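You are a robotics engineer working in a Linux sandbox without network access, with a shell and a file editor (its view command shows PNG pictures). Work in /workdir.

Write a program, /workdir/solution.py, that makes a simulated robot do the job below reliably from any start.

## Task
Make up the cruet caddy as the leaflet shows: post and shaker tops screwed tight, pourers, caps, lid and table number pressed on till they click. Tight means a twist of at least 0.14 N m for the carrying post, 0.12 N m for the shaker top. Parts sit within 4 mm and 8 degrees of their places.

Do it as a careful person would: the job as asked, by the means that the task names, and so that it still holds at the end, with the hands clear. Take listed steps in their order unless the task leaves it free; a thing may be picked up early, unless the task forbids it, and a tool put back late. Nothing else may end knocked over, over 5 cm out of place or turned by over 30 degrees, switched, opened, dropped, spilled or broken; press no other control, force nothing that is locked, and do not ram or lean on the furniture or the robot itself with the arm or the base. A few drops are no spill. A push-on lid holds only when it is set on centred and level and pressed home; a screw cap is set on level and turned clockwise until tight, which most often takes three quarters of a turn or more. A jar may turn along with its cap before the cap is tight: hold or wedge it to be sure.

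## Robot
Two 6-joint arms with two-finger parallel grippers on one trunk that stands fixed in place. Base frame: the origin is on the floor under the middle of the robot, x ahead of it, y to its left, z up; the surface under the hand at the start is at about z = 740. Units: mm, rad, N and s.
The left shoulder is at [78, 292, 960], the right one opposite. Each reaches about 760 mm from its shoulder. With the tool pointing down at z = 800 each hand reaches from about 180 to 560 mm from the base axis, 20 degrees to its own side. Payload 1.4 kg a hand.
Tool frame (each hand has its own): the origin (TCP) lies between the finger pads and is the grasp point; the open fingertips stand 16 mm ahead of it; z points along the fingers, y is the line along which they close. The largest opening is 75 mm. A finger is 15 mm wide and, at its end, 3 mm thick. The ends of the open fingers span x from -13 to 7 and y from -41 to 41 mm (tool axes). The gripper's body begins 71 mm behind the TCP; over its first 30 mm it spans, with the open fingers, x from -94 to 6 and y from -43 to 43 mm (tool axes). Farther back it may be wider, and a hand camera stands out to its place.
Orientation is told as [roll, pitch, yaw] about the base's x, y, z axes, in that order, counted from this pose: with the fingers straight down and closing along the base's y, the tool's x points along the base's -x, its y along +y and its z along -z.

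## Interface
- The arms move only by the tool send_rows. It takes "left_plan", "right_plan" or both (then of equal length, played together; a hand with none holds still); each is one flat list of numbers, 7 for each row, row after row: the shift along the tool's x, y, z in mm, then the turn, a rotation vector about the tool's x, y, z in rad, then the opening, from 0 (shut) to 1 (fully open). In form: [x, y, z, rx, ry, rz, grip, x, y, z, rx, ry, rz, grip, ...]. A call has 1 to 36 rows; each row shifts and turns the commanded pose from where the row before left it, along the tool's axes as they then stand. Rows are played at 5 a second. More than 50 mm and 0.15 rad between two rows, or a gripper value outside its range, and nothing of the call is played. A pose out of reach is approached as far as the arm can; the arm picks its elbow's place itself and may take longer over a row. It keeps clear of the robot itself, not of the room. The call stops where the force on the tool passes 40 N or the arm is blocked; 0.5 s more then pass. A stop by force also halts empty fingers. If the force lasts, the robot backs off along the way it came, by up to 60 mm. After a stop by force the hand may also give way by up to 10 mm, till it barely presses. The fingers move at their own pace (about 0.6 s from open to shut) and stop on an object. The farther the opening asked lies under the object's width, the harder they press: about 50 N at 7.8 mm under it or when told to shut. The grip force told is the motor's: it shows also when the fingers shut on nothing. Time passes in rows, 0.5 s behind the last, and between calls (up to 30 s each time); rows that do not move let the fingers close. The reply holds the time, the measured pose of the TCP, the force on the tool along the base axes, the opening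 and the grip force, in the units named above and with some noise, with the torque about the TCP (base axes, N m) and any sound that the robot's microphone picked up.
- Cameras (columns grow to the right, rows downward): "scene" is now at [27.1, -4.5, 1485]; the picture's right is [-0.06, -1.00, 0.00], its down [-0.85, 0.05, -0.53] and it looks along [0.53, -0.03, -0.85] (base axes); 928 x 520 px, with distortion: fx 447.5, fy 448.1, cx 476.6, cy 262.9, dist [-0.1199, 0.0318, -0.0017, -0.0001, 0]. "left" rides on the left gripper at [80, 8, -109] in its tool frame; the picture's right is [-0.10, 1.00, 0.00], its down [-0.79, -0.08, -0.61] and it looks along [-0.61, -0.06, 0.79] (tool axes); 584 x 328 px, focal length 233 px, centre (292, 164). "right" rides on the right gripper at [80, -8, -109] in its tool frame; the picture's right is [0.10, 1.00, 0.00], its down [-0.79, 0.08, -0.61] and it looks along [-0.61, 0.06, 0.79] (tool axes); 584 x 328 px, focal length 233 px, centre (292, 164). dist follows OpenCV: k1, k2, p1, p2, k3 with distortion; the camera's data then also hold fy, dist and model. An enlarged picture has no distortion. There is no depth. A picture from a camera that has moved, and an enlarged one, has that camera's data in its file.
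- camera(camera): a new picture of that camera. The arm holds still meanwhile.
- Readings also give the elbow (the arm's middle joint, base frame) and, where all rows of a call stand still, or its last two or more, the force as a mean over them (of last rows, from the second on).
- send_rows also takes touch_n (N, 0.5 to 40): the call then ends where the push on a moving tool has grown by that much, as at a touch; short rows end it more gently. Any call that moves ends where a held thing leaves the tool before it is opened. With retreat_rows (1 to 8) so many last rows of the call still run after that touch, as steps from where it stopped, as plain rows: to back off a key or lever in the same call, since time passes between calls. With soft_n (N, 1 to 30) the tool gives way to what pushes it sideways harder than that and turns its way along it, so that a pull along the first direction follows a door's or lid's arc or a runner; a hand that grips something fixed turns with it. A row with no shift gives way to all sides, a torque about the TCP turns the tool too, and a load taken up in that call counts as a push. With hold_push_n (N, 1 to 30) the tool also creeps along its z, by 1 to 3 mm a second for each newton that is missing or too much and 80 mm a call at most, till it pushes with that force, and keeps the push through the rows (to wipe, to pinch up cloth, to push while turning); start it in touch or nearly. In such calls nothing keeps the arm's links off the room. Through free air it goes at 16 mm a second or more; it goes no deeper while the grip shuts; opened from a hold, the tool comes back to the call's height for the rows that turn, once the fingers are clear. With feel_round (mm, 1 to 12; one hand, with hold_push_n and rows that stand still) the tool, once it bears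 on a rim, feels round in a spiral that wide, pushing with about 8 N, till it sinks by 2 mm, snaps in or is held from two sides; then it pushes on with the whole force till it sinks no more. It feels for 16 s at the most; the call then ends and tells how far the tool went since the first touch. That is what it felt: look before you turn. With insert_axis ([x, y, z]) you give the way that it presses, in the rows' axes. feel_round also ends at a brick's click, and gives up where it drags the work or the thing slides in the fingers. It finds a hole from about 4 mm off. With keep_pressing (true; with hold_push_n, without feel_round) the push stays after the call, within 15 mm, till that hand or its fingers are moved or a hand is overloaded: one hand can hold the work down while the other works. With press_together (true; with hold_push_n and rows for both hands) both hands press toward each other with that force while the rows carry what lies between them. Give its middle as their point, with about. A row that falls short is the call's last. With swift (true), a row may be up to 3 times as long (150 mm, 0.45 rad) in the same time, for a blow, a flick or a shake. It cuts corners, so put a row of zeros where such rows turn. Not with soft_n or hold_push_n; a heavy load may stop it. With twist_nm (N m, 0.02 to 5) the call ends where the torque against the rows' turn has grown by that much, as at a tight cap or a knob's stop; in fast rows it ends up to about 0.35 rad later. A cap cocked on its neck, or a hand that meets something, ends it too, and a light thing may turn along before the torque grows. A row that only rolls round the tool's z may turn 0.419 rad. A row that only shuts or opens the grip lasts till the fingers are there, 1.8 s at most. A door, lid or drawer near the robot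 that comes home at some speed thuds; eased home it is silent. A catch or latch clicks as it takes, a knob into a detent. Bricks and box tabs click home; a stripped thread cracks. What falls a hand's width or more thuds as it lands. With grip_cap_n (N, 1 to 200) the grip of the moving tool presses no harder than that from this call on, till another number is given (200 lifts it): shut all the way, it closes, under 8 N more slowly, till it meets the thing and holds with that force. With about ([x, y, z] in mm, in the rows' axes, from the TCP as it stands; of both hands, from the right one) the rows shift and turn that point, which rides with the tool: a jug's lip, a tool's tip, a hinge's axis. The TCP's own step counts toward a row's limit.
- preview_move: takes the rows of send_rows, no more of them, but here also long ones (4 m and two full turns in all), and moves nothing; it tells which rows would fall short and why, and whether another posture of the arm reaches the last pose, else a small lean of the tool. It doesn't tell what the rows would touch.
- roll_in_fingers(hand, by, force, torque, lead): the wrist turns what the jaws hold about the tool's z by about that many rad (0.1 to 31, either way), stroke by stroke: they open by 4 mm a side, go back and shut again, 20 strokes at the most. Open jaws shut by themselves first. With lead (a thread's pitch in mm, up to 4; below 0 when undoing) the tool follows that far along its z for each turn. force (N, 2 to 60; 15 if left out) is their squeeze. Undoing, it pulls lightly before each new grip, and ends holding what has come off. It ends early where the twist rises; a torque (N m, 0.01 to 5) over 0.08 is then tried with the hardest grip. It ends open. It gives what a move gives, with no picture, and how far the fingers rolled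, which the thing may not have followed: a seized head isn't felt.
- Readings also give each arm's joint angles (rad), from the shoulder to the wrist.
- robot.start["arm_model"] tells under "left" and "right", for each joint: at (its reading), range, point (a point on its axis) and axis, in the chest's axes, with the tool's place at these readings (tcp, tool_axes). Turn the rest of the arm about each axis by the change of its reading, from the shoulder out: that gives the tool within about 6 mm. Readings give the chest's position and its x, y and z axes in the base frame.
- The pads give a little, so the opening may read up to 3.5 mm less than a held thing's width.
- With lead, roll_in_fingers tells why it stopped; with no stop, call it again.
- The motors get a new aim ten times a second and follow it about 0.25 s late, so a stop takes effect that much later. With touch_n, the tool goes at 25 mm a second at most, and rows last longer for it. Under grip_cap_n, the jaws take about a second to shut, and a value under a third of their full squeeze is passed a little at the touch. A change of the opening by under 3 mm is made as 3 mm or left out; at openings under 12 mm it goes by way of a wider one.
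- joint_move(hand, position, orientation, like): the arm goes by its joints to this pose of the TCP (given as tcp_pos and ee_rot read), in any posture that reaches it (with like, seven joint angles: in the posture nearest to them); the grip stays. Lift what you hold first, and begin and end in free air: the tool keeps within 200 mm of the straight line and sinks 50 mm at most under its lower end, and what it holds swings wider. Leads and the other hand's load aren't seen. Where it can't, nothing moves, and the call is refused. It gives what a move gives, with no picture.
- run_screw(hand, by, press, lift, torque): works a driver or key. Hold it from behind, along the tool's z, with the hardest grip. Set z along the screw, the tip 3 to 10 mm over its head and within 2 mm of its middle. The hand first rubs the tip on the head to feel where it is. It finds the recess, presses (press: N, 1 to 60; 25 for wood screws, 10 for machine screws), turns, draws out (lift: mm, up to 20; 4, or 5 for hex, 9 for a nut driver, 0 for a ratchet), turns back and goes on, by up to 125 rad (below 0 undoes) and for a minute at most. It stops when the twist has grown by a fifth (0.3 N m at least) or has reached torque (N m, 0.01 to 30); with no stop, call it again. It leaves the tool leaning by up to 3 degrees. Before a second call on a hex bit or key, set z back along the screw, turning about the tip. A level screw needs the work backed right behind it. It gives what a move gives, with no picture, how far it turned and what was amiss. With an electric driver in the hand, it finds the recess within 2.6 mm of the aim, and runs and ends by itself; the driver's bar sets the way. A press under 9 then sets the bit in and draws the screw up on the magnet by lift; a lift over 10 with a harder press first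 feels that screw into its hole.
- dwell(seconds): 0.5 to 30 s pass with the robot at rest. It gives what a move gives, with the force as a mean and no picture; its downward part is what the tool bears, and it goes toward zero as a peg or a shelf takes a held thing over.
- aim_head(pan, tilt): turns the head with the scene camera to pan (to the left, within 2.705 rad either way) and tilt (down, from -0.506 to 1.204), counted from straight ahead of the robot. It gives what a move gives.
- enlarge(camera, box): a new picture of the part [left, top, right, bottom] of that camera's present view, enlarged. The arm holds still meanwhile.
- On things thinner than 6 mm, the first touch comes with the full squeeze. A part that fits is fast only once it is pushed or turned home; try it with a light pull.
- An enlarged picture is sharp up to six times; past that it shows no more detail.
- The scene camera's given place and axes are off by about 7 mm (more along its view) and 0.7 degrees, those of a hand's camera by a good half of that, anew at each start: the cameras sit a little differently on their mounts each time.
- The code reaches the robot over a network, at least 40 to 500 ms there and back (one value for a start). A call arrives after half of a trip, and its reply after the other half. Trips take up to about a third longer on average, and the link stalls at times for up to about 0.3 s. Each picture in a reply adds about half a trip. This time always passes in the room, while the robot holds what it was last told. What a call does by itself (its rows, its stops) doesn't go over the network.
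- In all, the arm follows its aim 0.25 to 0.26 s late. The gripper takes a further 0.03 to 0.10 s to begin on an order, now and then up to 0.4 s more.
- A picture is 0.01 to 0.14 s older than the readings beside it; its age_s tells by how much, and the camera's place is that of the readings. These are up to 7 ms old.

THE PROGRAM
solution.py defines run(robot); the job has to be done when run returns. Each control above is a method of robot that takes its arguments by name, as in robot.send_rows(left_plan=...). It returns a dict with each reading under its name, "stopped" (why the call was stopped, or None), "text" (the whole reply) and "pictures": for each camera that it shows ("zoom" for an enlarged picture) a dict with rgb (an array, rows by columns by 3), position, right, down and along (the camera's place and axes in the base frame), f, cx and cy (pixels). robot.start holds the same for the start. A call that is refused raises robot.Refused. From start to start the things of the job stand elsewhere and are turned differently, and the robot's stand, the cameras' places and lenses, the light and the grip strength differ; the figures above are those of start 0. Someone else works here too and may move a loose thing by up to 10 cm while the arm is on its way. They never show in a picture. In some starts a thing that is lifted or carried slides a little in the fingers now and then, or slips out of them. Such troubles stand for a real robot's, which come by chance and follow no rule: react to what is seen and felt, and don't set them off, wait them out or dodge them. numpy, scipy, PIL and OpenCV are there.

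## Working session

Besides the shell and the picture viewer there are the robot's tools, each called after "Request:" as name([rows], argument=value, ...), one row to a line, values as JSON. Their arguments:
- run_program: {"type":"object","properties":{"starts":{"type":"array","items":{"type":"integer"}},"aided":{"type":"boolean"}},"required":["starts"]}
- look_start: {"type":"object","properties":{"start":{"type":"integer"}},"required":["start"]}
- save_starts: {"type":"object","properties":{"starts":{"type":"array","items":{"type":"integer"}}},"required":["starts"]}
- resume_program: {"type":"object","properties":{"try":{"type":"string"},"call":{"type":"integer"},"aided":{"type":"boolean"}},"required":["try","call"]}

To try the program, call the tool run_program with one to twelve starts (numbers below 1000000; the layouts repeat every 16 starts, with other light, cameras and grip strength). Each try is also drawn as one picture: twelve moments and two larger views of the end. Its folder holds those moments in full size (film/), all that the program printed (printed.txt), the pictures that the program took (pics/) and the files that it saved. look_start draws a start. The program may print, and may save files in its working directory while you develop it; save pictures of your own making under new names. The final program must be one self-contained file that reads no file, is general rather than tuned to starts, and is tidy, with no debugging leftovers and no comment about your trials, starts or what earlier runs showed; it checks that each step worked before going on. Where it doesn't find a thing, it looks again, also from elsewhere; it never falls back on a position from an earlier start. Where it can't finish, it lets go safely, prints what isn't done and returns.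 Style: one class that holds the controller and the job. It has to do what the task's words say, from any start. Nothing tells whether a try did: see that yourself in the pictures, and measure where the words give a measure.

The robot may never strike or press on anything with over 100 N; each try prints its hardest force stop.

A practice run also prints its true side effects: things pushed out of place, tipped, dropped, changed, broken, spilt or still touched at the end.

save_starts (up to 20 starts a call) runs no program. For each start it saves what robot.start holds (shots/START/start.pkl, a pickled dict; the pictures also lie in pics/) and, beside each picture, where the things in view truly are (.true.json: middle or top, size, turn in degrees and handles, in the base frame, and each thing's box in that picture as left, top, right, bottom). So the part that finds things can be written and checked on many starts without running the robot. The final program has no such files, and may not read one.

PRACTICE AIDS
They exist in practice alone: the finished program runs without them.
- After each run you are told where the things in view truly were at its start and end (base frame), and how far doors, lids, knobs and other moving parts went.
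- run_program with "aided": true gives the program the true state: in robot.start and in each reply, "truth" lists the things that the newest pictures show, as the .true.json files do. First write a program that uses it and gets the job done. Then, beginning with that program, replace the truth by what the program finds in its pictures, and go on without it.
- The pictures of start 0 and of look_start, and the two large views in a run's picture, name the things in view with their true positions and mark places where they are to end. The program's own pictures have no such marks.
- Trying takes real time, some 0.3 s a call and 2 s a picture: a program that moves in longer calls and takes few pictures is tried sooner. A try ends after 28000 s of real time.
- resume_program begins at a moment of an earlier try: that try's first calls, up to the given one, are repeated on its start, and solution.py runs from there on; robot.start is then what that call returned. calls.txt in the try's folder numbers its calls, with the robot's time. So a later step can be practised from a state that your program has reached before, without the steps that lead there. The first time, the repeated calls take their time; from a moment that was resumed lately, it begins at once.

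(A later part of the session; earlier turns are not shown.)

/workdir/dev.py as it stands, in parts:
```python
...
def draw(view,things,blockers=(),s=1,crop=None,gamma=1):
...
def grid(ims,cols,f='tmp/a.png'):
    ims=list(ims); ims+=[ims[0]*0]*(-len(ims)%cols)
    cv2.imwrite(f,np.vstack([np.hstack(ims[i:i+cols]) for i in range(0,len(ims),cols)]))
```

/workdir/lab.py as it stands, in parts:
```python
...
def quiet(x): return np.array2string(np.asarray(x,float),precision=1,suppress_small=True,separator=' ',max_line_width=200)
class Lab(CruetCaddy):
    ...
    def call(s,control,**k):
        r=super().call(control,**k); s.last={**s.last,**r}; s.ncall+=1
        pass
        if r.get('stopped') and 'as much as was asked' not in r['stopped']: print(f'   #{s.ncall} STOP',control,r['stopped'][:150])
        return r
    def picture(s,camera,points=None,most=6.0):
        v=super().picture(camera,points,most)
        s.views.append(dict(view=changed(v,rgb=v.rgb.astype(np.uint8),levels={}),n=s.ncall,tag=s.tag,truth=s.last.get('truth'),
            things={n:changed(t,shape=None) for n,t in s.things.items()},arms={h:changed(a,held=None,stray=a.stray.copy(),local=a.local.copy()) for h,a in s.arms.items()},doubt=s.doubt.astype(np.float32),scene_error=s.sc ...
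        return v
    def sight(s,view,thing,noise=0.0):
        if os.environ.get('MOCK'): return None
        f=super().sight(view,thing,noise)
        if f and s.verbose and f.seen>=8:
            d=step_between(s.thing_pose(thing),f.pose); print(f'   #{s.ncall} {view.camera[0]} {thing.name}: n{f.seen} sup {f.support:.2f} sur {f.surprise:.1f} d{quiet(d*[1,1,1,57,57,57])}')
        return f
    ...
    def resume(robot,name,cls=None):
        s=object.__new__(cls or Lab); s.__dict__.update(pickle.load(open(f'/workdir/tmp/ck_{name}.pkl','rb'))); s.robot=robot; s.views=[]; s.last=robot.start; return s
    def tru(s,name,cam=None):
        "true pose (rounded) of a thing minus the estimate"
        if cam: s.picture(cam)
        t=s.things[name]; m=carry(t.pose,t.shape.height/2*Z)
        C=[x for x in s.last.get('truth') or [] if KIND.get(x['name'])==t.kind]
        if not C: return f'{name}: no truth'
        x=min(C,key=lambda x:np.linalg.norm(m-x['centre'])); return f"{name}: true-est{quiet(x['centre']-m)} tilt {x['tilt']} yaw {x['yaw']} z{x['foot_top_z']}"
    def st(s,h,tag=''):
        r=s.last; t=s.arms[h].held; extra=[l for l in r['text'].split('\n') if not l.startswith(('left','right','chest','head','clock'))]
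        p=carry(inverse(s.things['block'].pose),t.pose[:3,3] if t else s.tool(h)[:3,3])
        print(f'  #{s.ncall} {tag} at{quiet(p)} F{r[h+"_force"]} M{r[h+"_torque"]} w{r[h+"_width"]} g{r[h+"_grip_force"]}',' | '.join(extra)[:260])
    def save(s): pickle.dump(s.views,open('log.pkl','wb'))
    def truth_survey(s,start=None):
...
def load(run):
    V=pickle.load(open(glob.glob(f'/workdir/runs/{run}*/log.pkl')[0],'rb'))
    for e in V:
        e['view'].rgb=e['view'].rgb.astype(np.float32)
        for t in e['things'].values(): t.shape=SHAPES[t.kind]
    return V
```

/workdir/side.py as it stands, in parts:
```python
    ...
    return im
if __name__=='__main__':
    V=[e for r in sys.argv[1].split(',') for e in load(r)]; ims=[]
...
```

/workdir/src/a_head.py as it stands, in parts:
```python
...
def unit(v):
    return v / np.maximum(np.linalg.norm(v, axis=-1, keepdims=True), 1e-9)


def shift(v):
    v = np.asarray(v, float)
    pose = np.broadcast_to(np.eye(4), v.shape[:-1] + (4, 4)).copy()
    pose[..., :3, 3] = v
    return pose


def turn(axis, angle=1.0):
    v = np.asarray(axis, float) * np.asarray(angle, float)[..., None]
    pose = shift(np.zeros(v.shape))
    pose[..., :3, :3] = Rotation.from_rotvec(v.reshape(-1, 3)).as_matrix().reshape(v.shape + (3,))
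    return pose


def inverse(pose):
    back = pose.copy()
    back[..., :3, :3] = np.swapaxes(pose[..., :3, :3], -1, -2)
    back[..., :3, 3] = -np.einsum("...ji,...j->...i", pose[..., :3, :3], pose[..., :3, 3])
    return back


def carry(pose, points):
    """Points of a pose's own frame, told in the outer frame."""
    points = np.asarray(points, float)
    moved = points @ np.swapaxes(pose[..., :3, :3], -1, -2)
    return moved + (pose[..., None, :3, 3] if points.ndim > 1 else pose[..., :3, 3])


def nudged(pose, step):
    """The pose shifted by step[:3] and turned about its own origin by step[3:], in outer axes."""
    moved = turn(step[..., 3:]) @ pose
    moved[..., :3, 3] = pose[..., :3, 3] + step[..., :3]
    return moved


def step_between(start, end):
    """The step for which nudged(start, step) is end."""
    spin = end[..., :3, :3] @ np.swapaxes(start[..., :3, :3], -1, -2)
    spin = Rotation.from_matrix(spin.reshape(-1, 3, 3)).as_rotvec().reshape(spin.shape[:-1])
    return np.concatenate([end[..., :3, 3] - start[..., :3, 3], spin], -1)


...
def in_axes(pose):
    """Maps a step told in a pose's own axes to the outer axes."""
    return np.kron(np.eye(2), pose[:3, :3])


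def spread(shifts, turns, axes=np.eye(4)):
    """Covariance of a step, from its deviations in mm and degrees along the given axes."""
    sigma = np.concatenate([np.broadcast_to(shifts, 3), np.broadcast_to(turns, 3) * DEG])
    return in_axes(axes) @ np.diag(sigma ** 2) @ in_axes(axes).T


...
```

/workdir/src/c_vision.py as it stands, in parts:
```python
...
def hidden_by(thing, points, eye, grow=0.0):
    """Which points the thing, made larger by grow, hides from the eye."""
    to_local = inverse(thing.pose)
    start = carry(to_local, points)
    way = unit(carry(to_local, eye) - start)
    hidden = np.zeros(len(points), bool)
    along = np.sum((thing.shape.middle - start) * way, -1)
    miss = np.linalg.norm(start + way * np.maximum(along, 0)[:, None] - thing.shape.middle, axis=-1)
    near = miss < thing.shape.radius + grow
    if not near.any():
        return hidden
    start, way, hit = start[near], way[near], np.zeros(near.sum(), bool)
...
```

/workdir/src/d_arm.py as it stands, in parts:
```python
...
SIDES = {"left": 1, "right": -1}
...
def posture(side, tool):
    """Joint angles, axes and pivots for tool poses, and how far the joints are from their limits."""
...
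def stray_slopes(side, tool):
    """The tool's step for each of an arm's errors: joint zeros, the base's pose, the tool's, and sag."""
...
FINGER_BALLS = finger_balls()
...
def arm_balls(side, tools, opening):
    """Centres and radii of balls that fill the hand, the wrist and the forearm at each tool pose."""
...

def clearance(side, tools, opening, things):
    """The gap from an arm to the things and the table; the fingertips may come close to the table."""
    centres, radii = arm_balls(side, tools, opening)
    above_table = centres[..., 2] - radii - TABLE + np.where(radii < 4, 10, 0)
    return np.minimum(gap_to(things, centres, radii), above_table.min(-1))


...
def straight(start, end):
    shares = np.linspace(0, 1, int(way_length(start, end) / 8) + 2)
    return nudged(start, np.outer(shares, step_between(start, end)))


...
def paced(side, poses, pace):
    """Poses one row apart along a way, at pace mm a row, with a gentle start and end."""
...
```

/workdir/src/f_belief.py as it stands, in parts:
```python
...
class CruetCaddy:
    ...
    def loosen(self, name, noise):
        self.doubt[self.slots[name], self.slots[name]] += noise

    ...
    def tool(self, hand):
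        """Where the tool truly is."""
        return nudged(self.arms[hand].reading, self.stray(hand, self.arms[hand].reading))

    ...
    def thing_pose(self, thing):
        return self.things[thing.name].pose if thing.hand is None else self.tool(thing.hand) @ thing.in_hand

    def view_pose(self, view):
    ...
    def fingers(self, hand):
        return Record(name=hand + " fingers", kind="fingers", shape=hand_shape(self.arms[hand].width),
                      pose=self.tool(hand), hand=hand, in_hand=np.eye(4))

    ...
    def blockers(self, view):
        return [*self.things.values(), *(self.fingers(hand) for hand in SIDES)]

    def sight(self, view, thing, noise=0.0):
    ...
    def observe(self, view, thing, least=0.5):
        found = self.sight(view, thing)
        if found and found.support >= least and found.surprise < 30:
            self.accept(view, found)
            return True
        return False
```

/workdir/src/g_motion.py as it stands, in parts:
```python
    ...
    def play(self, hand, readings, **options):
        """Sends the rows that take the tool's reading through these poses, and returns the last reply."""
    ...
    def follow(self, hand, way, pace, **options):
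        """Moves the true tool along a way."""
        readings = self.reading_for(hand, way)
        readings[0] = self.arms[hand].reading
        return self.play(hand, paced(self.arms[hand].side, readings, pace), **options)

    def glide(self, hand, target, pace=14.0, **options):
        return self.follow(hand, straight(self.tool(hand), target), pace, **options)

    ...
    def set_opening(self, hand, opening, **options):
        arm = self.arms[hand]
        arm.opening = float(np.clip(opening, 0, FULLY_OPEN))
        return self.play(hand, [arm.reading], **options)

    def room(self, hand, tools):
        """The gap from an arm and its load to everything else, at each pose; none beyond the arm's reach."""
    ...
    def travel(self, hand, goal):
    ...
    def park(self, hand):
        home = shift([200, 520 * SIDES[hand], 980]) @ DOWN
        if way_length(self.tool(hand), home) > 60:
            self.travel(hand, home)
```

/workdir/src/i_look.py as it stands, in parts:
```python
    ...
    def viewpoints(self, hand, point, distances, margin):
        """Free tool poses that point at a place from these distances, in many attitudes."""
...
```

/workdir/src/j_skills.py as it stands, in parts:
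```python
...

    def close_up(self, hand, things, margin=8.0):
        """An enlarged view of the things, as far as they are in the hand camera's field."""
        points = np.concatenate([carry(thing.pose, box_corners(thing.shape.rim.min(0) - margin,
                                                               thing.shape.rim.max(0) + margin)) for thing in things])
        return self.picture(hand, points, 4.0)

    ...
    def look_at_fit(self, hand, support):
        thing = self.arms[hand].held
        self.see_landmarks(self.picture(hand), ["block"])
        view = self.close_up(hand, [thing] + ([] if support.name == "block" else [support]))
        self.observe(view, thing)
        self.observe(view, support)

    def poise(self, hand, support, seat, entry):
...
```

Request:
run_program(starts=[0], aided=true)

```text
start 0: the program ran to its end; ended at 85 s after 55 calls; force stops 0; side effects: cruet post is still touched; picture: runs/014_start0/film.png
truly, at the start (base frame, mm): cruet caddy block middle [440.0, 117.0, 761.0], turned -3.0 degrees; ceramic oil cruet middle [513.0, 350.0, 796.0], turned -136.0 degrees; ceramic vinegar cruet middle [651.0, 146.0, 796.0], turned 83.0 degrees; salt shaker middle [507.0, 520.0, 771.0], turned -100.0 degrees; pepper shaker middle [668.0, 269.0, 771.0], turned -124.0 degrees; toothpick pot middle [326.0, 256.0, 774.0], turned 72.0 degrees; napkin pack middle [679.0, 76.0, 782.0], turned -168.0 degrees; tapas menu middle [675.0, -120.0, 806.0], turned -117.0 degrees; carrying post middle [557.0, -383.0, 818.0], turned -91.0 degrees; table number middle [333.0, -435.0, 752.0], turned 167.0 degrees; steel pourer middle [480.0, -51.0, 751.0], turned -61.0 degrees; pourer cap middle [489.0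, -239.0, 747.0], turned 79.0 degrees; steel pourer middle [662.0, -255.0, 751.0], turned 69.0 degrees; pourer cap middle [344.0, -281.0, 747.0], turned 25.0 degrees; shaker top middle [517.0, 242.0, 749.0], turned -98.0 degrees; shaker top middle [339.0, 440.0, 749.0], turned 41.0 degrees
truly, at the end (base frame, mm): cruet caddy block middle [440.0, 117.0, 761.0], turned -3.0 degrees; ceramic oil cruet middle [513.0, 350.0, 796.0], turned -136.0 degrees; ceramic vinegar cruet middle [651.0, 146.0, 796.0], turned 83.0 degrees; salt shaker middle [507.0, 520.0, 771.0], turned -100.0 degrees; pepper shaker middle [668.0, 269.0, 771.0], turned -124.0 degrees; toothpick pot middle [326.0, 256.0, 774.0], turned 72.0 degrees; napkin pack middle [679.0, 76.0, 782.0], turned -168.0 degrees; tapas menu middle [675.0, -120.0, 806.0], turned -117.0 degrees; carrying post middle [440.0, 125.0, 848.0], turned -32.0 degrees; table number middle [333.0, -435.0, 752.0], turned 167.0 degrees; steel pourer middle [480.0, -51.0, 751.0], turned -61.0 degrees; steel pourer middle [662.0, -255.0, 751.0], turned 69.0 degrees; shaker top middle [517.0, 242.0, 749.0], turned -98.0 degrees; shaker top middle [339.0, 440.0, 749.0], turned 41.0 degrees; toothpick pot lid middle [539.0, 455.0, 755.0], turned 6.0 degrees; card foot middle [675.0, -120.0, 750.0], turned -117.0 degrees
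   #30 r stand: n84 sup 0.97 sur 1.2 d[ 0.3 -3.4  2.4 -0.3 -0.2 -0. ]
   #31 r post: n187 sup 0.75 sur 1.9 d[ 1.3 -2.5 -0.2 -0.1 -0.   0.1]
   #33 r post: n197 sup 0.73 sur 17.1 d[ 0.6  0.8  0.8 -0.1 -0.1  0.1]
  #37 taken at[ 138.6 -493.2   28.5] F[0.2, 1.0, -3.6] M[-0.03, -0.08, 0.01] w26.7 g50.1 
   #39 r block: n122 sup 0.92 sur 2.0 d[ 1.7  0.6  1.4  0.1 -0.1 -0.2]
   #40 r post: n184 sup 0.70 sur 3.1 d[-0.1 -1.5 -1.1 -0.5 -0.2  0. ]
   #40 r block: n141 sup 0.92 sur 3.2 d[0.2 0.2 0.4 0.  0.  0. ]
   #44 r block: n124 sup 0.91 sur 10.6 d[-0.6  1.4  0.8  0.1  0.   0.1]
   #45 r post: n176 sup 0.52 sur 9.2 d[-0.5  0.9 -0.   0.3  0.3 -0.1]
   #45 r block: n137 sup 0.93 sur 1.9 d[-0.1  0.2  0.3  0.   0.   0.1]
  #50 poised at[-0.4  6.7 45. ] F[1.7, 1.7, -0.3] M[0.0, -0.01, 0.0] w26.7 g49.4 
post: true-est[0.1 1.  3. ] tilt 1 yaw -33.0 z[787.0, 936.0]
CHECKPOINT post 51
  #52 touch at[ 0.8  7.1 30.9] F[-2.1, -2.6, 0.8] M[0.15, -0.1, -0.01] w26.7 g50.0 stopped in row 10 (right hand): the force on the tool changed by as much as was asked; the commanded pose now lies on the row's line, as far along as the tool got
post: true-est[-0.1 -0.4  1.8] tilt 0 yaw -32.0 z[774.0, 922.0]
  #54 push at[ 1.2  7.5 28.9] F[-0.5, 0.1, 11.3] M[0.03, 0.02, -0.02] w26.7 g50.2 
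post: true-est[-0.1 -0.4  3.8] tilt 0 yaw -32.0 z[774.0, 922.0]
55 85.3
```

```bash
cd /workdir && cat > show.py <<'E'
"""show.py RUN n:thing,thing ... overlays the state after that picture's fits (taken from the next picture if the arm stood still)"""
from lab import *
def state(e):
    s=object.__new__(CruetCaddy); s.things=e['things']; s.arms=e['arms']; s.doubt=e['doubt'].astype(float); s.scene_error=e['scene_error']
    sizes={"scene":6,**dict.fromkeys(KINDS,6)}
    for hand in SIDES: sizes.update({hand:len(STRAY_SIZES),hand+" local":6,hand+" mount":6})
    ends=np.cumsum(list(sizes.values())); s.slots={n:slice(x-k,x) for (n,k),x in zip(sizes.items(),ends)}
    for t in s.things.values():
        if t.hand: s.arms[t.hand].held=t
    return s
if __name__=='__main__':
    V={e['n']:e for e in load(sys.argv[1])}; ims=[]
    for a in sys.argv[2:]:
        n,*names=a.split(':'); e=V[int(n)]; s=state(e); v=e['view']; names=[x.replace('_',' ') for x in names[0].split(',')] if names else []; F=[]
        for nm in names:
            f=s.sight(v,s.things[nm])
            if f: F.append(f); print(n,nm,f.seen,round(f.support,2),round(f.surprise,1),quiet(step_between(s.things[nm].pose,f.pose)*[1,1,1,57,57,57]))
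        k=float(os.environ.get('K',1.4)); im=draw(v,F,s.blockers(v),s=k*584/v.size[0],gamma=.75)
        ims.append(cv2.resize(im if v.camera=='scene' else im[::-1,::-1],(int(584*k),int(328*k))))
    grid(ims,int(os.environ.get('C',2)))
E
./py show.py 014 33:post 39:block,post 40:post 45:post,block
```

```text
33 post 197 0.73 17.1 [ 0.6  0.8  0.8 -0.1 -0.1  0.1]
39 block 122 0.92 2.0 [ 1.7  0.6  1.4  0.1 -0.1 -0.2]
39 post 126 0.69 2.4 [ 0.  -1.4 -1.  -0.4 -0.2  0. ]
40 post 184 0.7 3.1 [-0.1 -1.5 -1.1 -0.5 -0.2  0. ]
45 post 176 0.52 9.2 [-0.5  0.9 -0.   0.3  0.3 -0.1]
45 block 136 0.93 1.9 [-0.1  0.2  0.3  0.   0.   0.1]
```

View /workdir/tmp/a.png

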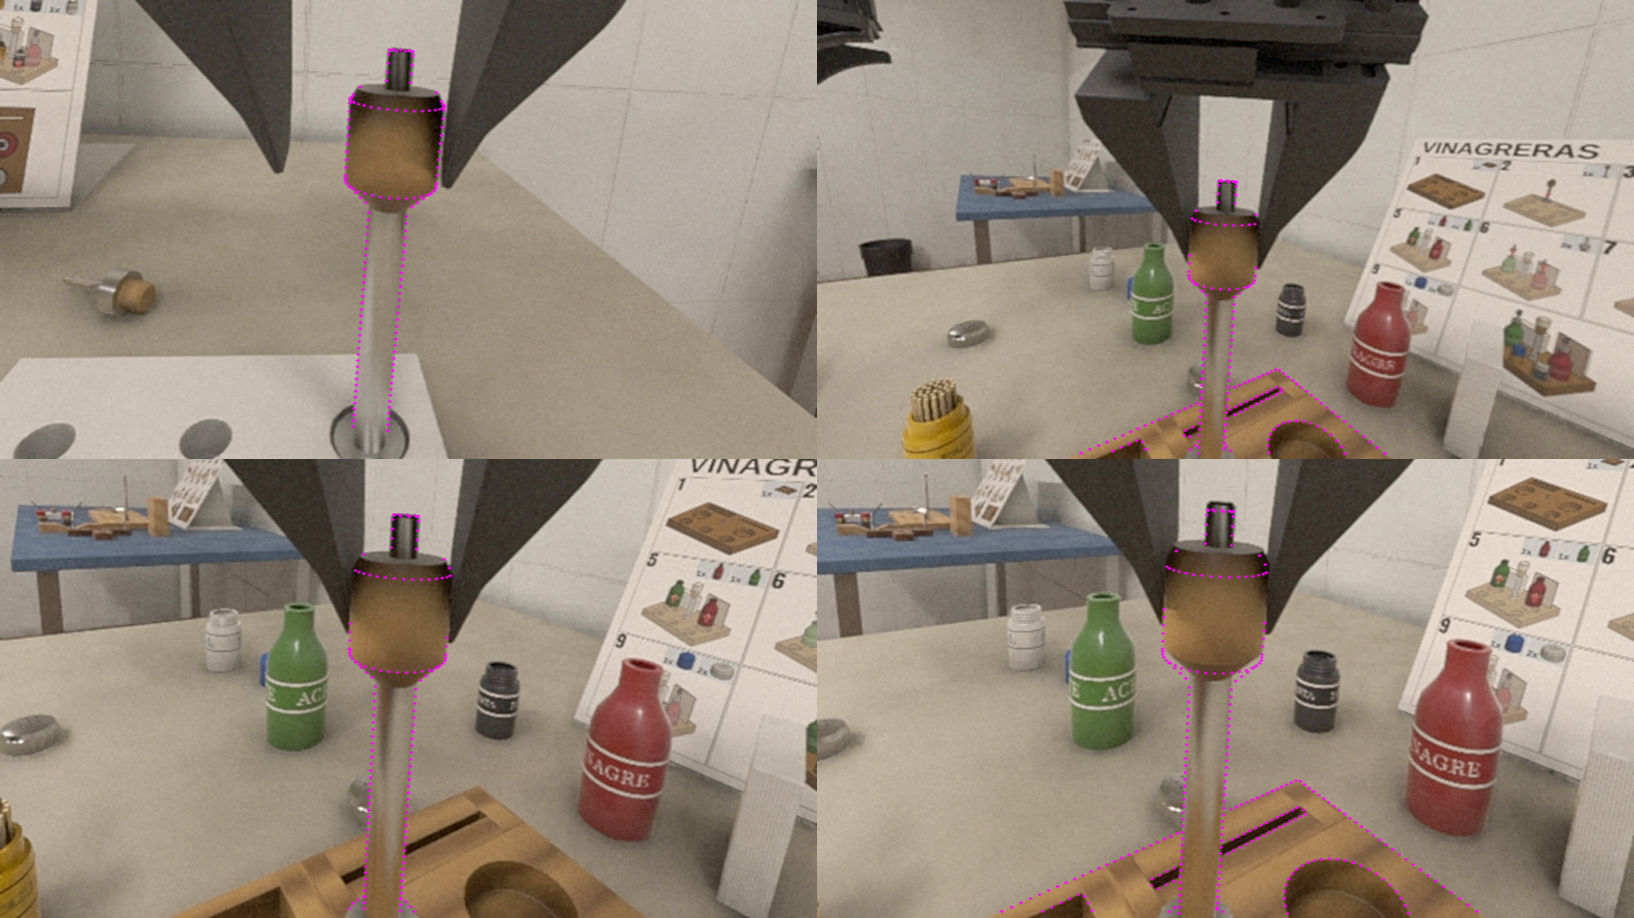

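```bash
cd /workdir && cat > tmp/f.py <<'E'
from show import *
for e in load('014'):
    v=e['view']
    if v.camera!='right': continue
    s=state(e); f=s.sight(v,s.fingers('right'),spread(1,.01)); T=s.tool('right')
    if not f: continue
    d=in_axes(T).T@step_between(T,f.pose); t=s.things['post']
    print(e['n'],round(v.f,1),v.centre,v.size,f.seen,round(f.support,2),quiet(d[:3]),'mount',quiet(s.arms['right'].mount[:3,3]),quiet(t.in_hand[:3,3]) if t.hand else '',s.arms['right'].width)
E
./py tmp/f.py
```

```text
17 573.3 [294.3 144.1] [584 328] 64 0.92 [ 2.1  0.2 -3.3] mount [  81.5   -8.5 -109.9]  75.0
19 233.2 [292. 164.] [584 328] 64 0.97 [-0.1 -0.  -0.5] mount [  79.6   -8.4 -106.6]  75.0
21 233.2 [292. 164.] [584 328] 64 0.97 [-0.1 -0.1 -0.5] mount [  79.7   -8.3 -106.5]  75.0
23 233.2 [292. 164.] [584 328] 64 0.95 [-0.1 -0.1 -0.6] mount [  79.7   -8.3 -106.6]  75.0
25 233.2 [292. 164.] [584 328] 64 0.98 [-0.  -0.  -0.7] mount [  79.7   -8.1 -106.6]  75.0
27 233.2 [292. 164.] [584 328] 64 0.97 [-0.  -0.  -0.6] mount [  79.7   -8.2 -106.6]  75.0
30 233.2 [292. 164.] [584 328] 64 0.98 [-0.2 -0.1 -0.7] mount [  79.7   -8.2 -106.6]  48.1
31 323.5 [314.4 227.5] [584 328] 72 0.98 [-0.1 -0.1 -0.5] mount [  79.7   -8.2 -106.6]  48.1
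33 336.7 [323.  236.8] [584 328] 59 0.98 [-0.2  0.  -0.3] mount [  79.7   -8.2 -106.7]  48.1
39 233.2 [292. 164.] [584 328] 39 0.98 [-0.5 -0.  -0.1] mount [  79.7   -8.2 -106.7] [80.2  0.  96.7] 26.7
40 338.4 [295.8 238. ] [584 328] 47 0.98 [-0.4 -0.1 -0.1] mount [  79.7   -8.2 -106.7] [80.1  0.  96.7] 26.7
44 233.2 [292. 164.] [584 328] 43 0.96 [-0.5 -0.  -0.2] mount [  79.7   -8.1 -106.6] [84.7 -2.3 96.9] 26.7
45 349.0 [296.8 245.5] [584 328] 51 0.98 [-0.3 -0.1 -0.2] mount [  79.7   -8.1 -106.7] [84.7 -2.3 96.9] 26.7
53 233.2 [292. 164.] [584 328] 43 0.96 [-0.5 -0.  -0.1] mount [  79.7   -8.3 -106.6] [84.5 -1.6 97.2] 26.7
55 233.2 [292. 164.] [584 328] 43 0.97 [-0.6 -0.  -0.1] mount [  79.7   -8.3 -106.6] [84.5 -1.6 97.2] 26.7
```

```bash
cd /workdir && python3 - <<'E'
s=open('src/f_belief.py').read()
s=s.replace('''        return self.things[thing.name].pose if thing.hand is None else self.tool(thing.hand) @ thing.in_hand
''','''        thing = self.things.get(thing.name, thing)
        return thing.pose if thing.hand is None else self.tool(thing.hand) @ thing.in_hand
''')
s=s.replace('''        return [*self.things.values(), *(self.fingers(hand) for hand in SIDES)]
''','''        """All that may stand in the way of a view."""
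        limbs = [Record(name=hand + " arm", balls=limb_balls(SIDES[hand], self.tool(hand)))
                 for hand in SIDES if hand != view.camera]
        return [*self.things.values(), *(self.fingers(hand) for hand in SIDES), *limbs]
''')
open('src/f_belief.py','w').write(s)
s=open('src/c_vision.py').read()
s=s.replace('''    to_local = inverse(thing.pose)
''','''    if hasattr(thing, "balls"):
        ways, offsets = unit(eye - points), thing.balls[:, :3] - points[:, None]
        along = np.clip(np.einsum("pbi,pi->pb", offsets, ways), 0, np.linalg.norm(eye - points, axis=1)[:, None])
        return np.any(np.linalg.norm(offsets - along[..., None] * ways[:, None], axis=-1) < thing.balls[:, 3] + grow, 1)
    to_local = inverse(thing.pose)
''',1)
open('src/c_vision.py','w').write(s)
s=open('src/d_arm.py').read()
s=s.replace('def clearance(','''def limb_balls(side, tool):
    """Balls that cover an arm from the shoulder to the palm."""
    centres, radii = arm_balls(side, tool[None], 0.0)
    shoulder, elbow = posture(side, tool).pivots[1:3]
    upper = np.c_[np.linspace(shoulder, elbow, 6), np.full(6, 55)]
    return np.concatenate([np.c_[centres[0], radii + 2][2 * len(FINGER_BALLS):], upper])


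def clearance(''')
open('src/d_arm.py','w').write(s)
s=open('src/j_skills.py').read()
s=s.replace('''    def close_up(self, hand, things, margin=8.0):
        """An enlarged view of the things, as far as they are in the hand camera's field."""''','''    def close_up(self, camera, things, margin=8.0):
        """An enlarged view of the things, as far as they are in the camera's field."""''').replace("return self.picture(hand, points, 4.0)",'return self.picture(camera, points, 6.0 if camera == "scene" else 4.0)')
s=s.replace('''        view = self.close_up(hand, [thing] + ([] if support.name == "block" else [support]))
        self.observe(view, thing)
        self.observe(view, support)
''','''        for camera in (hand, "scene"):
            view = self.close_up(camera, [thing] + ([] if support.name == "block" else [support]))
            self.observe(view, support)
            self.observe(view, thing)
''')
open('src/j_skills.py','w').write(s)
E
cat > solution.py <<'E'
import sys; sys.path.insert(0,'/workdir')
from lab import *
def run(robot):
    s=Lab.resume(robot,'post'); h='right'; a=s.arms[h]; B=s.things['block']; t=a.held
    try:
        s.loosen('post',spread(3,2)); s.look_at_fit(h,B); print(s.tru('post'))
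        r=s.glide(h,shift(-20*Z)@s.tool(h),3,touch_n=8); s.st(h,'touch')
        s.look_at_fit(h,B); print(s.tru('post')); s.verbose=False
        c=carry(B.pose,[0,8,0]); around=lambda ang,T: shift(c)@turn(Z,ang)@shift(-c)@T
        A=np.arange(-90,91,5)*DEG; ok=s.room(h,around(A,s.tool(h)))>-100; print(np.degrees(A[ok])[[0,-1]])
        hi,lo=A[ok][-1]-.15,A[ok][0]+.15; T0=s.tool(h); now=0
        for k in range(7):
            s.set_opening(h,38); s.follow(h,around(np.linspace(now,hi,12),T0),20); s.set_opening(h,0); now=hi; o=[s.last[h+'_torque'][2]]
            for ang in np.linspace(hi,lo,5)[1:]:
                r=s.follow(h,around(np.linspace(now,ang,5),T0),12,twist_nm=.25); now=ang; o.append(r[h+'_torque'][2])
                if r['stopped']: break
            s.st(h,f'stroke {np.degrees(hi-now):.0f} {o}'); print(s.tru('post','scene'),s.tru('block'))
            if r['stopped']: break
    finally: s.save(); print(s.ncall,s.last['clock'])
E
```

```text
(no output)
```

Request:
resume_program(try="014_start0", call=51, aided=true)

```text
start 0: the program ran to its end; ended at 179 s after 63 calls; force stops 0; side effects: cruet post is still touched; picture: runs/015_start0/film.png
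truly, at the start (base frame, mm): cruet caddy block middle [440.0, 117.0, 761.0], turned -3.0 degrees; ceramic oil cruet middle [513.0, 350.0, 796.0], turned -136.0 degrees; ceramic vinegar cruet middle [651.0, 146.0, 796.0], turned 83.0 degrees; salt shaker middle [507.0, 520.0, 771.0], turned -100.0 degrees; pepper shaker middle [668.0, 269.0, 771.0], turned -124.0 degrees; toothpick pot middle [326.0, 256.0, 774.0], turned 72.0 degrees; napkin pack middle [679.0, 76.0, 782.0], turned -168.0 degrees; tapas menu middle [675.0, -120.0, 806.0], turned -117.0 degrees; carrying post middle [557.0, -383.0, 818.0], turned -91.0 degrees; table number middle [333.0, -435.0, 752.0], turned 167.0 degrees; steel pourer middle [480.0, -51.0, 751.0], turned -61.0 degrees; pourer cap middle [489.0, -239.0, 747.0], turned 79.0 degrees; steel pourer middle [662.0, -255.0, 751.0], turned 69.0 degrees; pourer cap middle [344.0, -281.0, 747.0], turned 25.0 degrees; shaker top middle [517.0, 242.0, 749.0], turned -98.0 degrees; shaker top middle [339.0, 440.0, 749.0], turned 41.0 degrees
truly, at the end (base frame, mm): cruet caddy block middle [430.0, 112.0, 761.0], turned -2.0 degrees; ceramic oil cruet middle [513.0, 350.0, 796.0], turned -136.0 degrees; ceramic vinegar cruet middle [651.0, 146.0, 796.0], turned 83.0 degrees; salt shaker middle [507.0, 520.0, 771.0], turned -100.0 degrees; pepper shaker middle [668.0, 269.0, 771.0], turned -124.0 degrees; toothpick pot middle [326.0, 256.0, 774.0], turned 72.0 degrees; napkin pack middle [679.0, 76.0, 782.0], turned -168.0 degrees; tapas menu middle [675.0, -120.0, 806.0], turned -117.0 degrees; carrying post middle [430.0, 120.0, 847.0], turned 173.0 degrees; table number middle [333.0, -435.0, 752.0], turned 167.0 degrees; steel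 pourer middle [480.0, -51.0, 751.0], turned -61.0 degrees; pourer cap middle [489.0, -239.0, 747.0], turned 79.0 degrees; steel pourer middle [662.0, -255.0, 751.0], turned 69.0 degrees; pourer cap middle [344.0, -281.0, 747.0], turned 25.0 degrees; shaker top middle [517.0, 242.0, 749.0], turned -98.0 degrees; shaker top middle [339.0, 440.0, 749.0], turned 41.0 degrees
-0. ]
post: true-est[ 0.2 -0.2 -0.5] tilt 1 yaw -33.0 z[787.0, 936.0]
  #55 touch at[ 1.4  8.1 33.4] F[-2.8, -2.4, -1.2] M[0.13, -0.13, -0.01] w26.7 g49.8 stopped in row 10 (right hand): the force on the tool changed by as much as was asked; the commanded pose now lies on the row's line, as far along as the tool got
   #56 r block: n164 sup 0.93 sur 1.2 d[-0.  -0.4 -0.2 -0.1  0.   0. ]
   #57 r block: n167 sup 0.93 sur 0.1 d[-0.  -0.1  0.  -0.   0.  -0. ]
   #57 r post: n181 sup 0.69 sur 1.2 d[-0.1 -0.4 -0.  -0.2  0.1 -0. ]
   #58 s block: n116 sup 0.92 sur 0.2 d[ 0.2  0.1 -0.4  0.1  0.   0. ]
   #58 s post: n140 sup 0.82 sur 16.8 d[-1.7 -1.6  1.7 -0.4  0.1  0.1]
post: true-est[-0.2 -0.3 -0.8] tilt 0 yaw -32.0 z[774.0, 922.0]
[-50.  45.]
  #65 stroke 78 [-0.05, 0.07, 0.04, 0.09, 0.05] at[-2.7  6.3 34.4] F[-3.3, -5.5, -1.0] M[-0.24, -0.01, 0.05] w26.9 g50.0 
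post: true-est[-0.1 -1.5 -0.4] tilt 0 yaw -109.0 z[774.0, 922.0] block: true-est[-2.  -2.1  6. ] tilt 0 yaw -1.0 z[740.0, 783.0]
  #73 stroke 78 [0.0, 0.11, 0.03, 0.08, 0.03] at[-3.   4.8 33.6] F[-0.7, -2.4, -2.0] M[0.09, -0.05, 0.03] w26.2 g49.9 
post: true-est[-2.6 -2.4  0.4] tilt 0 yaw 173.0 z[774.0, 922.0] block: true-est[-5.  -6.1  6. ] tilt 0 yaw 0.0 z[740.0, 783.0]
  #81 stroke 78 [-0.02, 0.1, 0.08, 0.14, 0.11] at[ 8.3  3.8 37.3] F[-5.1, -8.6, 7.7] M[0.3, -0.06, 0.11] w24.4 g50.5 
post: true-est[-10.9  -2.3  -4.2] tilt 0 yaw 94.0 z[773.0, 921.0] block: true-est[-5.  -6.1  6. ] tilt 0 yaw 0.0 z[740.0, 782.0]
  #89 stroke 78 [-0.03, 0.08, 0.12, 0.11, 0.1] at[-2.8  3.1 33.1] F[-2.9, -7.7, -5.6] M[0.01, 0.0, 0.1] w26.2 g50.2 
post: true-est[-4.6 -3.1  0.9] tilt 1 yaw 18.0 z[774.0, 922.0] block: true-est[-8.  -7.1  7. ] tilt 1 yaw -2.0 z[740.0, 784.0]
  #97 stroke 78 [-0.05, 0.03, 0.1, 0.1, 0.1] at[10.1  2.  36.4] F[-1.6, -8.0, 2.9] M[0.45, 0.1, 0.1] w22.7 g49.8 
post: true-est[-14.5  -2.6  -3.4] tilt 0 yaw -57.0 z[773.0, 921.0] block: true-est[-7.  -8.1  6. ] tilt 0 yaw -2.0 z[740.0, 782.0]
  #105 stroke 78 [-0.04, 0.1, 0.08, 0.06, -0.03] at[-1.6  6.5 33.7] F[-5.6, -9.6, -4.9] M[0.02, -0.26, -0.03] w25.4 g50.3 
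post: true-est[-8.5 -2.9 -0.7] tilt 0 yaw -135.0 z[773.0, 921.0] block: true-est[-11.   -4.1   6. ] tilt 0 yaw -2.0 z[740.0, 783.0]
  #113 stroke 78 [-0.04, 0.05, -0.01, 0.04, 0.09] at[14.3 -3.2 39.5] F[4.5, -3.9, 12.1] M[0.27, 0.27, 0.09] w0.0 g34.4 
post: true-est[-20.3   4.7  -6.4] tilt 0 yaw 173.0 z[773.0, 921.0] block: true-est[-10.   -5.1   6. ] tilt 0 yaw -2.0 z[740.0, 782.0]
114 178.8
```

```bash
cd /workdir
cat > solution.py <<'E'
import sys; sys.path.insert(0,'/workdir')
from lab import *
def run(robot):
    s=Lab(robot); s.truth_survey(); D=[]; rng=np.random.default_rng(0)
    for h in SIDES:
        a=s.arms[h]
        for k in range(3):
            T=s.viewpoints(h,np.array([400+60*k,150*SIDES[h],800]),(120,200),48); s.travel(h,T[0])
            for j in range(9):
                r0,l0=a.reading,s.last; st=rng.normal(size=6)*[1,1,1,.005,.005,.008]*rng.choice([1,3,8])
                P=paced(a.side,straight(r0,nudged(r0,st)),10); r=s.play(h,list(P)+([P[-1]]*3 if j%3==2 else []))
                D.append((h,r0,P[-1],a.reading,l0,r))
            r0,l0=a.reading,s.last; r=s.call('dwell',seconds=10); D.append((h,r0,r0,a.reading,l0,r))
        s.park(h)
    pickle.dump([(*d[:4],*[{k:v for k,v in x.items() if k not in('pictures','truth')} for x in d[4:]]) for d in D],open('D.pkl','wb'))
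E
cat > tmp/f.py <<'E'
from dev import *
for f in sorted(glob.glob('runs/016*/D.pkl')):
  D=pickle.load(open(f,'rb'))
  for hh in SIDES:
    A=[];B=[];Q=[];TT=[]
    for i,(h,r0,aim,r1,l0,l1) in enumerate(D):
        if h!=hh: continue
        J0,J1=[stray_slopes(SIDES[h],r)[:,:6] for r in(r0,r1)]
        w=lambda l:np.r_[l[h+'_force'],1000*np.array(l[h+'_torque'])]
        A.append(np.linalg.solve(J1,step_between(r1,aim))); B.append((J1.T@w(l1)-J0.T@w(l0))/1000); Q.append(np.linalg.solve(J1,step_between(r0,r1))); TT.append(J1.T@w(l1)/1000)
    A,B,Q,TT=map(np.array,(A,B,Q,TT)); k=-(A*B).sum(0)/(A*A).sum(0)
    print(f[5:16],hh,'k',k,'resid deg',np.degrees((A+B/k).std(0)),'lead sd',np.degrees(A.std(0)))
    print('    friction Nm',np.array([np.median((-TT[:,j]*np.sign(Q[:,j]))[abs(Q[:,j])>.01]) for j in range(6)]),'bias',np.array([(np.median(TT[Q[:,j]>.008,j])+np.median(TT[Q[:,j]<-.008,j]))/2 for j in range(6)]),'creep deg',np.degrees(np.abs(Q[9::10]).mean(0)))
E
```

```text
(no output)
```

Request:
run_program(starts=[0,21], aided=true)

```text
start 0: the program ran to its end; ended at 159 s after 72 calls; force stops 0; side effects: none; picture: runs/016_start0/film.png
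truly, at the start (base frame, mm): cruet caddy block middle [440.0, 117.0, 761.0], turned -3.0 degrees; ceramic oil cruet middle [513.0, 350.0, 796.0], turned -136.0 degrees; ceramic vinegar cruet middle [651.0, 146.0, 796.0], turned 83.0 degrees; salt shaker middle [507.0, 520.0, 771.0], turned -100.0 degrees; pepper shaker middle [668.0, 269.0, 771.0], turned -124.0 degrees; toothpick pot middle [326.0, 256.0, 774.0], turned 72.0 degrees; napkin pack middle [679.0, 76.0, 782.0], turned -168.0 degrees; tapas menu middle [675.0, -120.0, 806.0], turned -117.0 degrees; carrying post middle [557.0, -383.0, 818.0], turned -91.0 degrees; table number middle [333.0, -435.0, 752.0], turned 167.0 degrees; steel pourer middle [480.0, -51.0, 751.0], turned -61.0 degrees; pourer cap middle [489.0, -239.0, 747.0], turned 79.0 degrees; steel pourer middle [662.0, -255.0, 751.0], turned 69.0 degrees; pourer cap middle [344.0, -281.0, 747.0], turned 25.0 degrees; shaker top middle [517.0, 242.0, 749.0], turned -98.0 degrees; shaker top middle [339.0, 440.0, 749.0], turned 41.0 degrees
truly, at the end (base frame, mm): cruet caddy block middle [440.0, 117.0, 761.0], turned -3.0 degrees; ceramic oil cruet middle [513.0, 350.0, 796.0], turned -136.0 degrees; ceramic vinegar cruet middle [651.0, 146.0, 796.0], turned 83.0 degrees; salt shaker middle [507.0, 520.0, 771.0], turned -100.0 degrees; pepper shaker middle [668.0, 269.0, 771.0], turned -124.0 degrees; toothpick pot middle [326.0, 256.0, 774.0], turned 72.0 degrees; napkin pack middle [679.0, 76.0, 782.0], turned -168.0 degrees; tapas menu middle [675.0, -120.0, 806.0], turned -117.0 degrees; carrying post middle [557.0, -383.0, 818.0], turned -91.0 degrees; table number middle [333.0, -435.0, 752.0], turned 167.0 degrees; steel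 pourer middle [480.0, -51.0, 751.0], turned -61.0 degrees; pourer cap middle [489.0, -239.0, 747.0], turned 79.0 degrees; steel pourer middle [662.0, -255.0, 751.0], turned 69.0 degrees; pourer cap middle [344.0, -281.0, 747.0], turned 25.0 degrees; shaker top middle [517.0, 242.0, 749.0], turned -98.0 degrees; shaker top middle [339.0, 440.0, 749.0], turned 41.0 degrees

start 21: the program ran to its end; ended at 178 s after 72 calls; force stops 0; side effects: none; picture: runs/016_start21/film.png
truly, at the start (base frame, mm): cruet caddy block middle [465.0, 60.0, 761.0], turned -90.0 degrees; ceramic oil cruet middle [498.0, 230.0, 796.0], turned -148.0 degrees; ceramic vinegar cruet middle [217.0, 355.0, 796.0], turned -101.0 degrees; salt shaker middle [310.0, 465.0, 771.0], turned -78.0 degrees; pepper shaker middle [418.0, 253.0, 771.0], turned -111.0 degrees; toothpick pot middle [631.0, 351.0, 774.0], turned -176.0 degrees; napkin pack middle [530.0, -119.0, 782.0], turned -85.0 degrees; tapas menu middle [644.0, -68.0, 806.0], turned -93.0 degrees; carrying post middle [482.0, -321.0, 818.0], turned -85.0 degrees; table number middle [319.0, -421.0, 752.0], turned -101.0 degrees; steel pourer middle [293.0, -124.0, 751.0], turned -139.0 degrees; pourer cap middle [635.0, 41.0, 747.0], turned 70.0 degrees; steel pourer middle [454.0, -106.0, 751.0], turned 53.0 degrees; pourer cap middle [288.0, 127.0, 747.0], turned 91.0 degrees; shaker top middle [643.0, 192.0, 749.0], turned -70.0 degrees; shaker top middle [545.0, 498.0, 749.0], turned -97.0 degrees
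truly, at the end (base frame, mm): cruet caddy block middle [465.0, 60.0, 761.0], turned -90.0 degrees; ceramic oil cruet middle [498.0, 230.0, 796.0], turned -148.0 degrees; ceramic vinegar cruet middle [217.0, 355.0, 796.0], turned -101.0 degrees; salt shaker middle [310.0, 465.0, 771.0], turned -78.0 degrees; pepper shaker middle [418.0, 253.0, 771.0], turned -111.0 degrees; toothpick pot middle [631.0, 351.0, 774.0], turned -176.0 degrees; napkin pack middle [530.0, -119.0, 782.0], turned -85.0 degrees; tapas menu middle [644.0, -68.0, 806.0], turned -93.0 degrees; carrying post middle [482.0, -321.0, 818.0], turned -85.0 degrees; table number middle [319.0, -421.0, 752.0], turned -101.0 degrees; steel pourer middle [293.0, -124.0, 751.0], turned -139.0 degrees; pourer cap middle [635.0, 41.0, 747.0], turned 70.0 degrees; steel pourer middle [454.0, -106.0, 751.0], turned 53.0 degrees; pourer cap middle [288.0, 127.0, 747.0], turned 91.0 degrees; shaker top middle [643.0, 192.0, 749.0], turned -70.0 degrees; shaker top middle [545.0, 498.0, 749.0], turned -97.0 degrees
```

```bash
cd /workdir && ./py tmp/f.py
```

```text
016_start0/ left k [ -61.91  -65.88  230.41 -109.38   -8.53    6.36] resid deg [0.51 0.49 0.26 0.37 1.63 1.  ] lead sd [0.11 0.26 0.32 0.43 0.26 0.4 ]
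    friction Nm [ 0.33 -0.25  1.24 -0.53  0.01  0.06] bias [-0.    0.06  0.19  0.23  0.02  0.  ] creep deg [0.02 0.09 0.1  0.07 0.03 0.02]
016_start0/ right k [ 26.22   5.16  51.22 -43.3   -4.03   4.67] resid deg [0.7  5.39 1.35 0.96 1.97 1.14] lead sd [0.15 0.26 0.36 0.43 0.34 0.43]
    friction Nm [ 0.17 -0.26  1.2  -0.56 -0.06  0.08] bias [-0.16 -0.07  0.2   0.18 -0.04 -0.02] creep deg [0.02 0.02 0.05 0.05 0.01 0.01]
016_start21 left k [  37.85 -102.29  175.64  -84.57   -9.58    6.22] resid deg [0.93 0.28 0.34 0.54 1.89 1.27] lead sd [0.17 0.26 0.41 0.51 0.29 0.44]
    friction Nm [ 0.47 -0.46  1.34 -0.68 -0.03  0.05] bias [-0.08 -0.    0.06  0.14 -0.02  0.03] creep deg [0.04 0.05 0.12 0.13 0.13 0.09]
016_start21 right k [ 74.81 -29.3  127.07 -51.34  -1.72   3.33] resid deg [0.26 1.01 0.5  0.79 5.32 1.86] lead sd [0.1  0.24 0.26 0.34 0.31 0.35]
    friction Nm [ 0.22 -0.2   1.   -0.59 -0.02  0.03] bias [-0.05  0.11  0.06  0.18 -0.02 -0.02] creep deg [0.01 0.02 0.05 0.03 0.01 0.01]
```

```bash
cd /workdir && cat > tmp/f.py <<'E'
from dev import *
from scipy.optimize import least_squares
for f in sorted(glob.glob('runs/016*/D.pkl')):
  D=pickle.load(open(f,'rb'))
  for hh in SIDES:
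    C=[];Q=[];F=[];JJ=[];M=[]
    for i,(h,r0,aim,r1,l0,l1) in enumerate(D):
        if h!=hh: continue
        J=stray_slopes(SIDES[h],r1)[:,:6]; C.append(np.linalg.solve(J,step_between(r0,aim))); Q.append(np.linalg.solve(J,step_between(r0,r1))); F.append(np.subtract(l1[h+'_force'],l0[h+'_force'])); M.append(np.subtract(l1[h+'_torque'],l0[h+'_torque'])); JJ.append(J)
    C,Q=np.degrees(C),np.degrees(Q); out=[]
    for j in range(6):
        def res(p):
            R=[]
            for b in range(3):
                best=None
                for l in(-p[0],p[0]):
                    r=[]
                    for c,q in zip(C[10*b:10*b+9,j],Q[10*b:10*b+9,j]):
                        n=np.clip(l+c,-p[0],p[0]); r.append(q-(l+c-n)); l=np.clip(l+c-q,-p[0],p[0])
                    if best is None or np.dot(r,r)<np.dot(best,best): best=r
                R+=best
            return R
        d=min(np.arange(.01,.7,.01),key=lambda d:np.sum(np.square(res([d])))); out.append((round(d,2),np.std(res([d])).round(2)))
    print(f[5:16],hh,[tuple(map(float,o)) for o in out])
    A=np.radians(C-Q); X_=np.concatenate([-np.linalg.pinv(J[:3].T)*a*1000 for J,a in zip(JJ,A)]); y=np.concatenate(F); k=np.linalg.lstsq(X_,y,rcond=None)[0]; print('   k',k,'res',(y-X_@k).std().round(2),'of',y.std().round(2))
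print(np.c_[C[:10,1:4],Q[:10,1:4]])
E
./py tmp/f.py
```

```text
016_start0/ left [(0.01, 0.11), (0.2, 0.16), (0.21, 0.2), (0.33, 0.23), (0.26, 0.14), (0.35, 0.17)]
   k [-131.18   55.72  414.5    54.67   38.47  533.95] res 2.17 of 3.09
016_start0/ right [(0.05, 0.14), (0.17, 0.18), (0.2, 0.27), (0.4, 0.29), (0.26, 0.17), (0.37, 0.17)]
   k [-23.85  34.14  65.81 -31.37 -67.32 -40.58] res 2.05 of 2.29
016_start21 left [(0.08, 0.15), (0.21, 0.2), (0.2, 0.34), (0.42, 0.31), (0.24, 0.17), (0.37, 0.15)]
   k [  8.23   0.72 292.83  21.83  17.19 415.47] res 2.29 of 3.12
016_start21 right [(0.06, 0.09), (0.16, 0.19), (0.23, 0.19), (0.3, 0.18), (0.27, 0.18), (0.32, 0.2)]
   k [ 60.54  81.01 217.78  75.95 -44.05 -78.99] res 1.82 of 2.13
[[ 1.21  2.16 -1.52  1.32  1.81 -1.32]
 [-2.1   3.46 -4.57 -1.78  3.19 -4.25]
 [-1.33  2.37 -1.77 -1.45  2.62 -1.89]
 [ 1.13 -0.94  0.42  0.38 -0.37  0.06]
 [ 0.24 -0.86  1.7   0.72 -1.27  1.73]
 [-0.49  0.49 -0.63 -0.05  0.13 -0.23]
 [ 6.92 -8.04  7.67  6.56 -7.93  7.48]
 [-1.54  0.85  3.32 -1.35  0.96  3.  ]
 [ 0.44  0.17  0.59  0.21  0.07  0.58]
 [-0.   -0.    0.    0.03 -0.04  0.01]]
```

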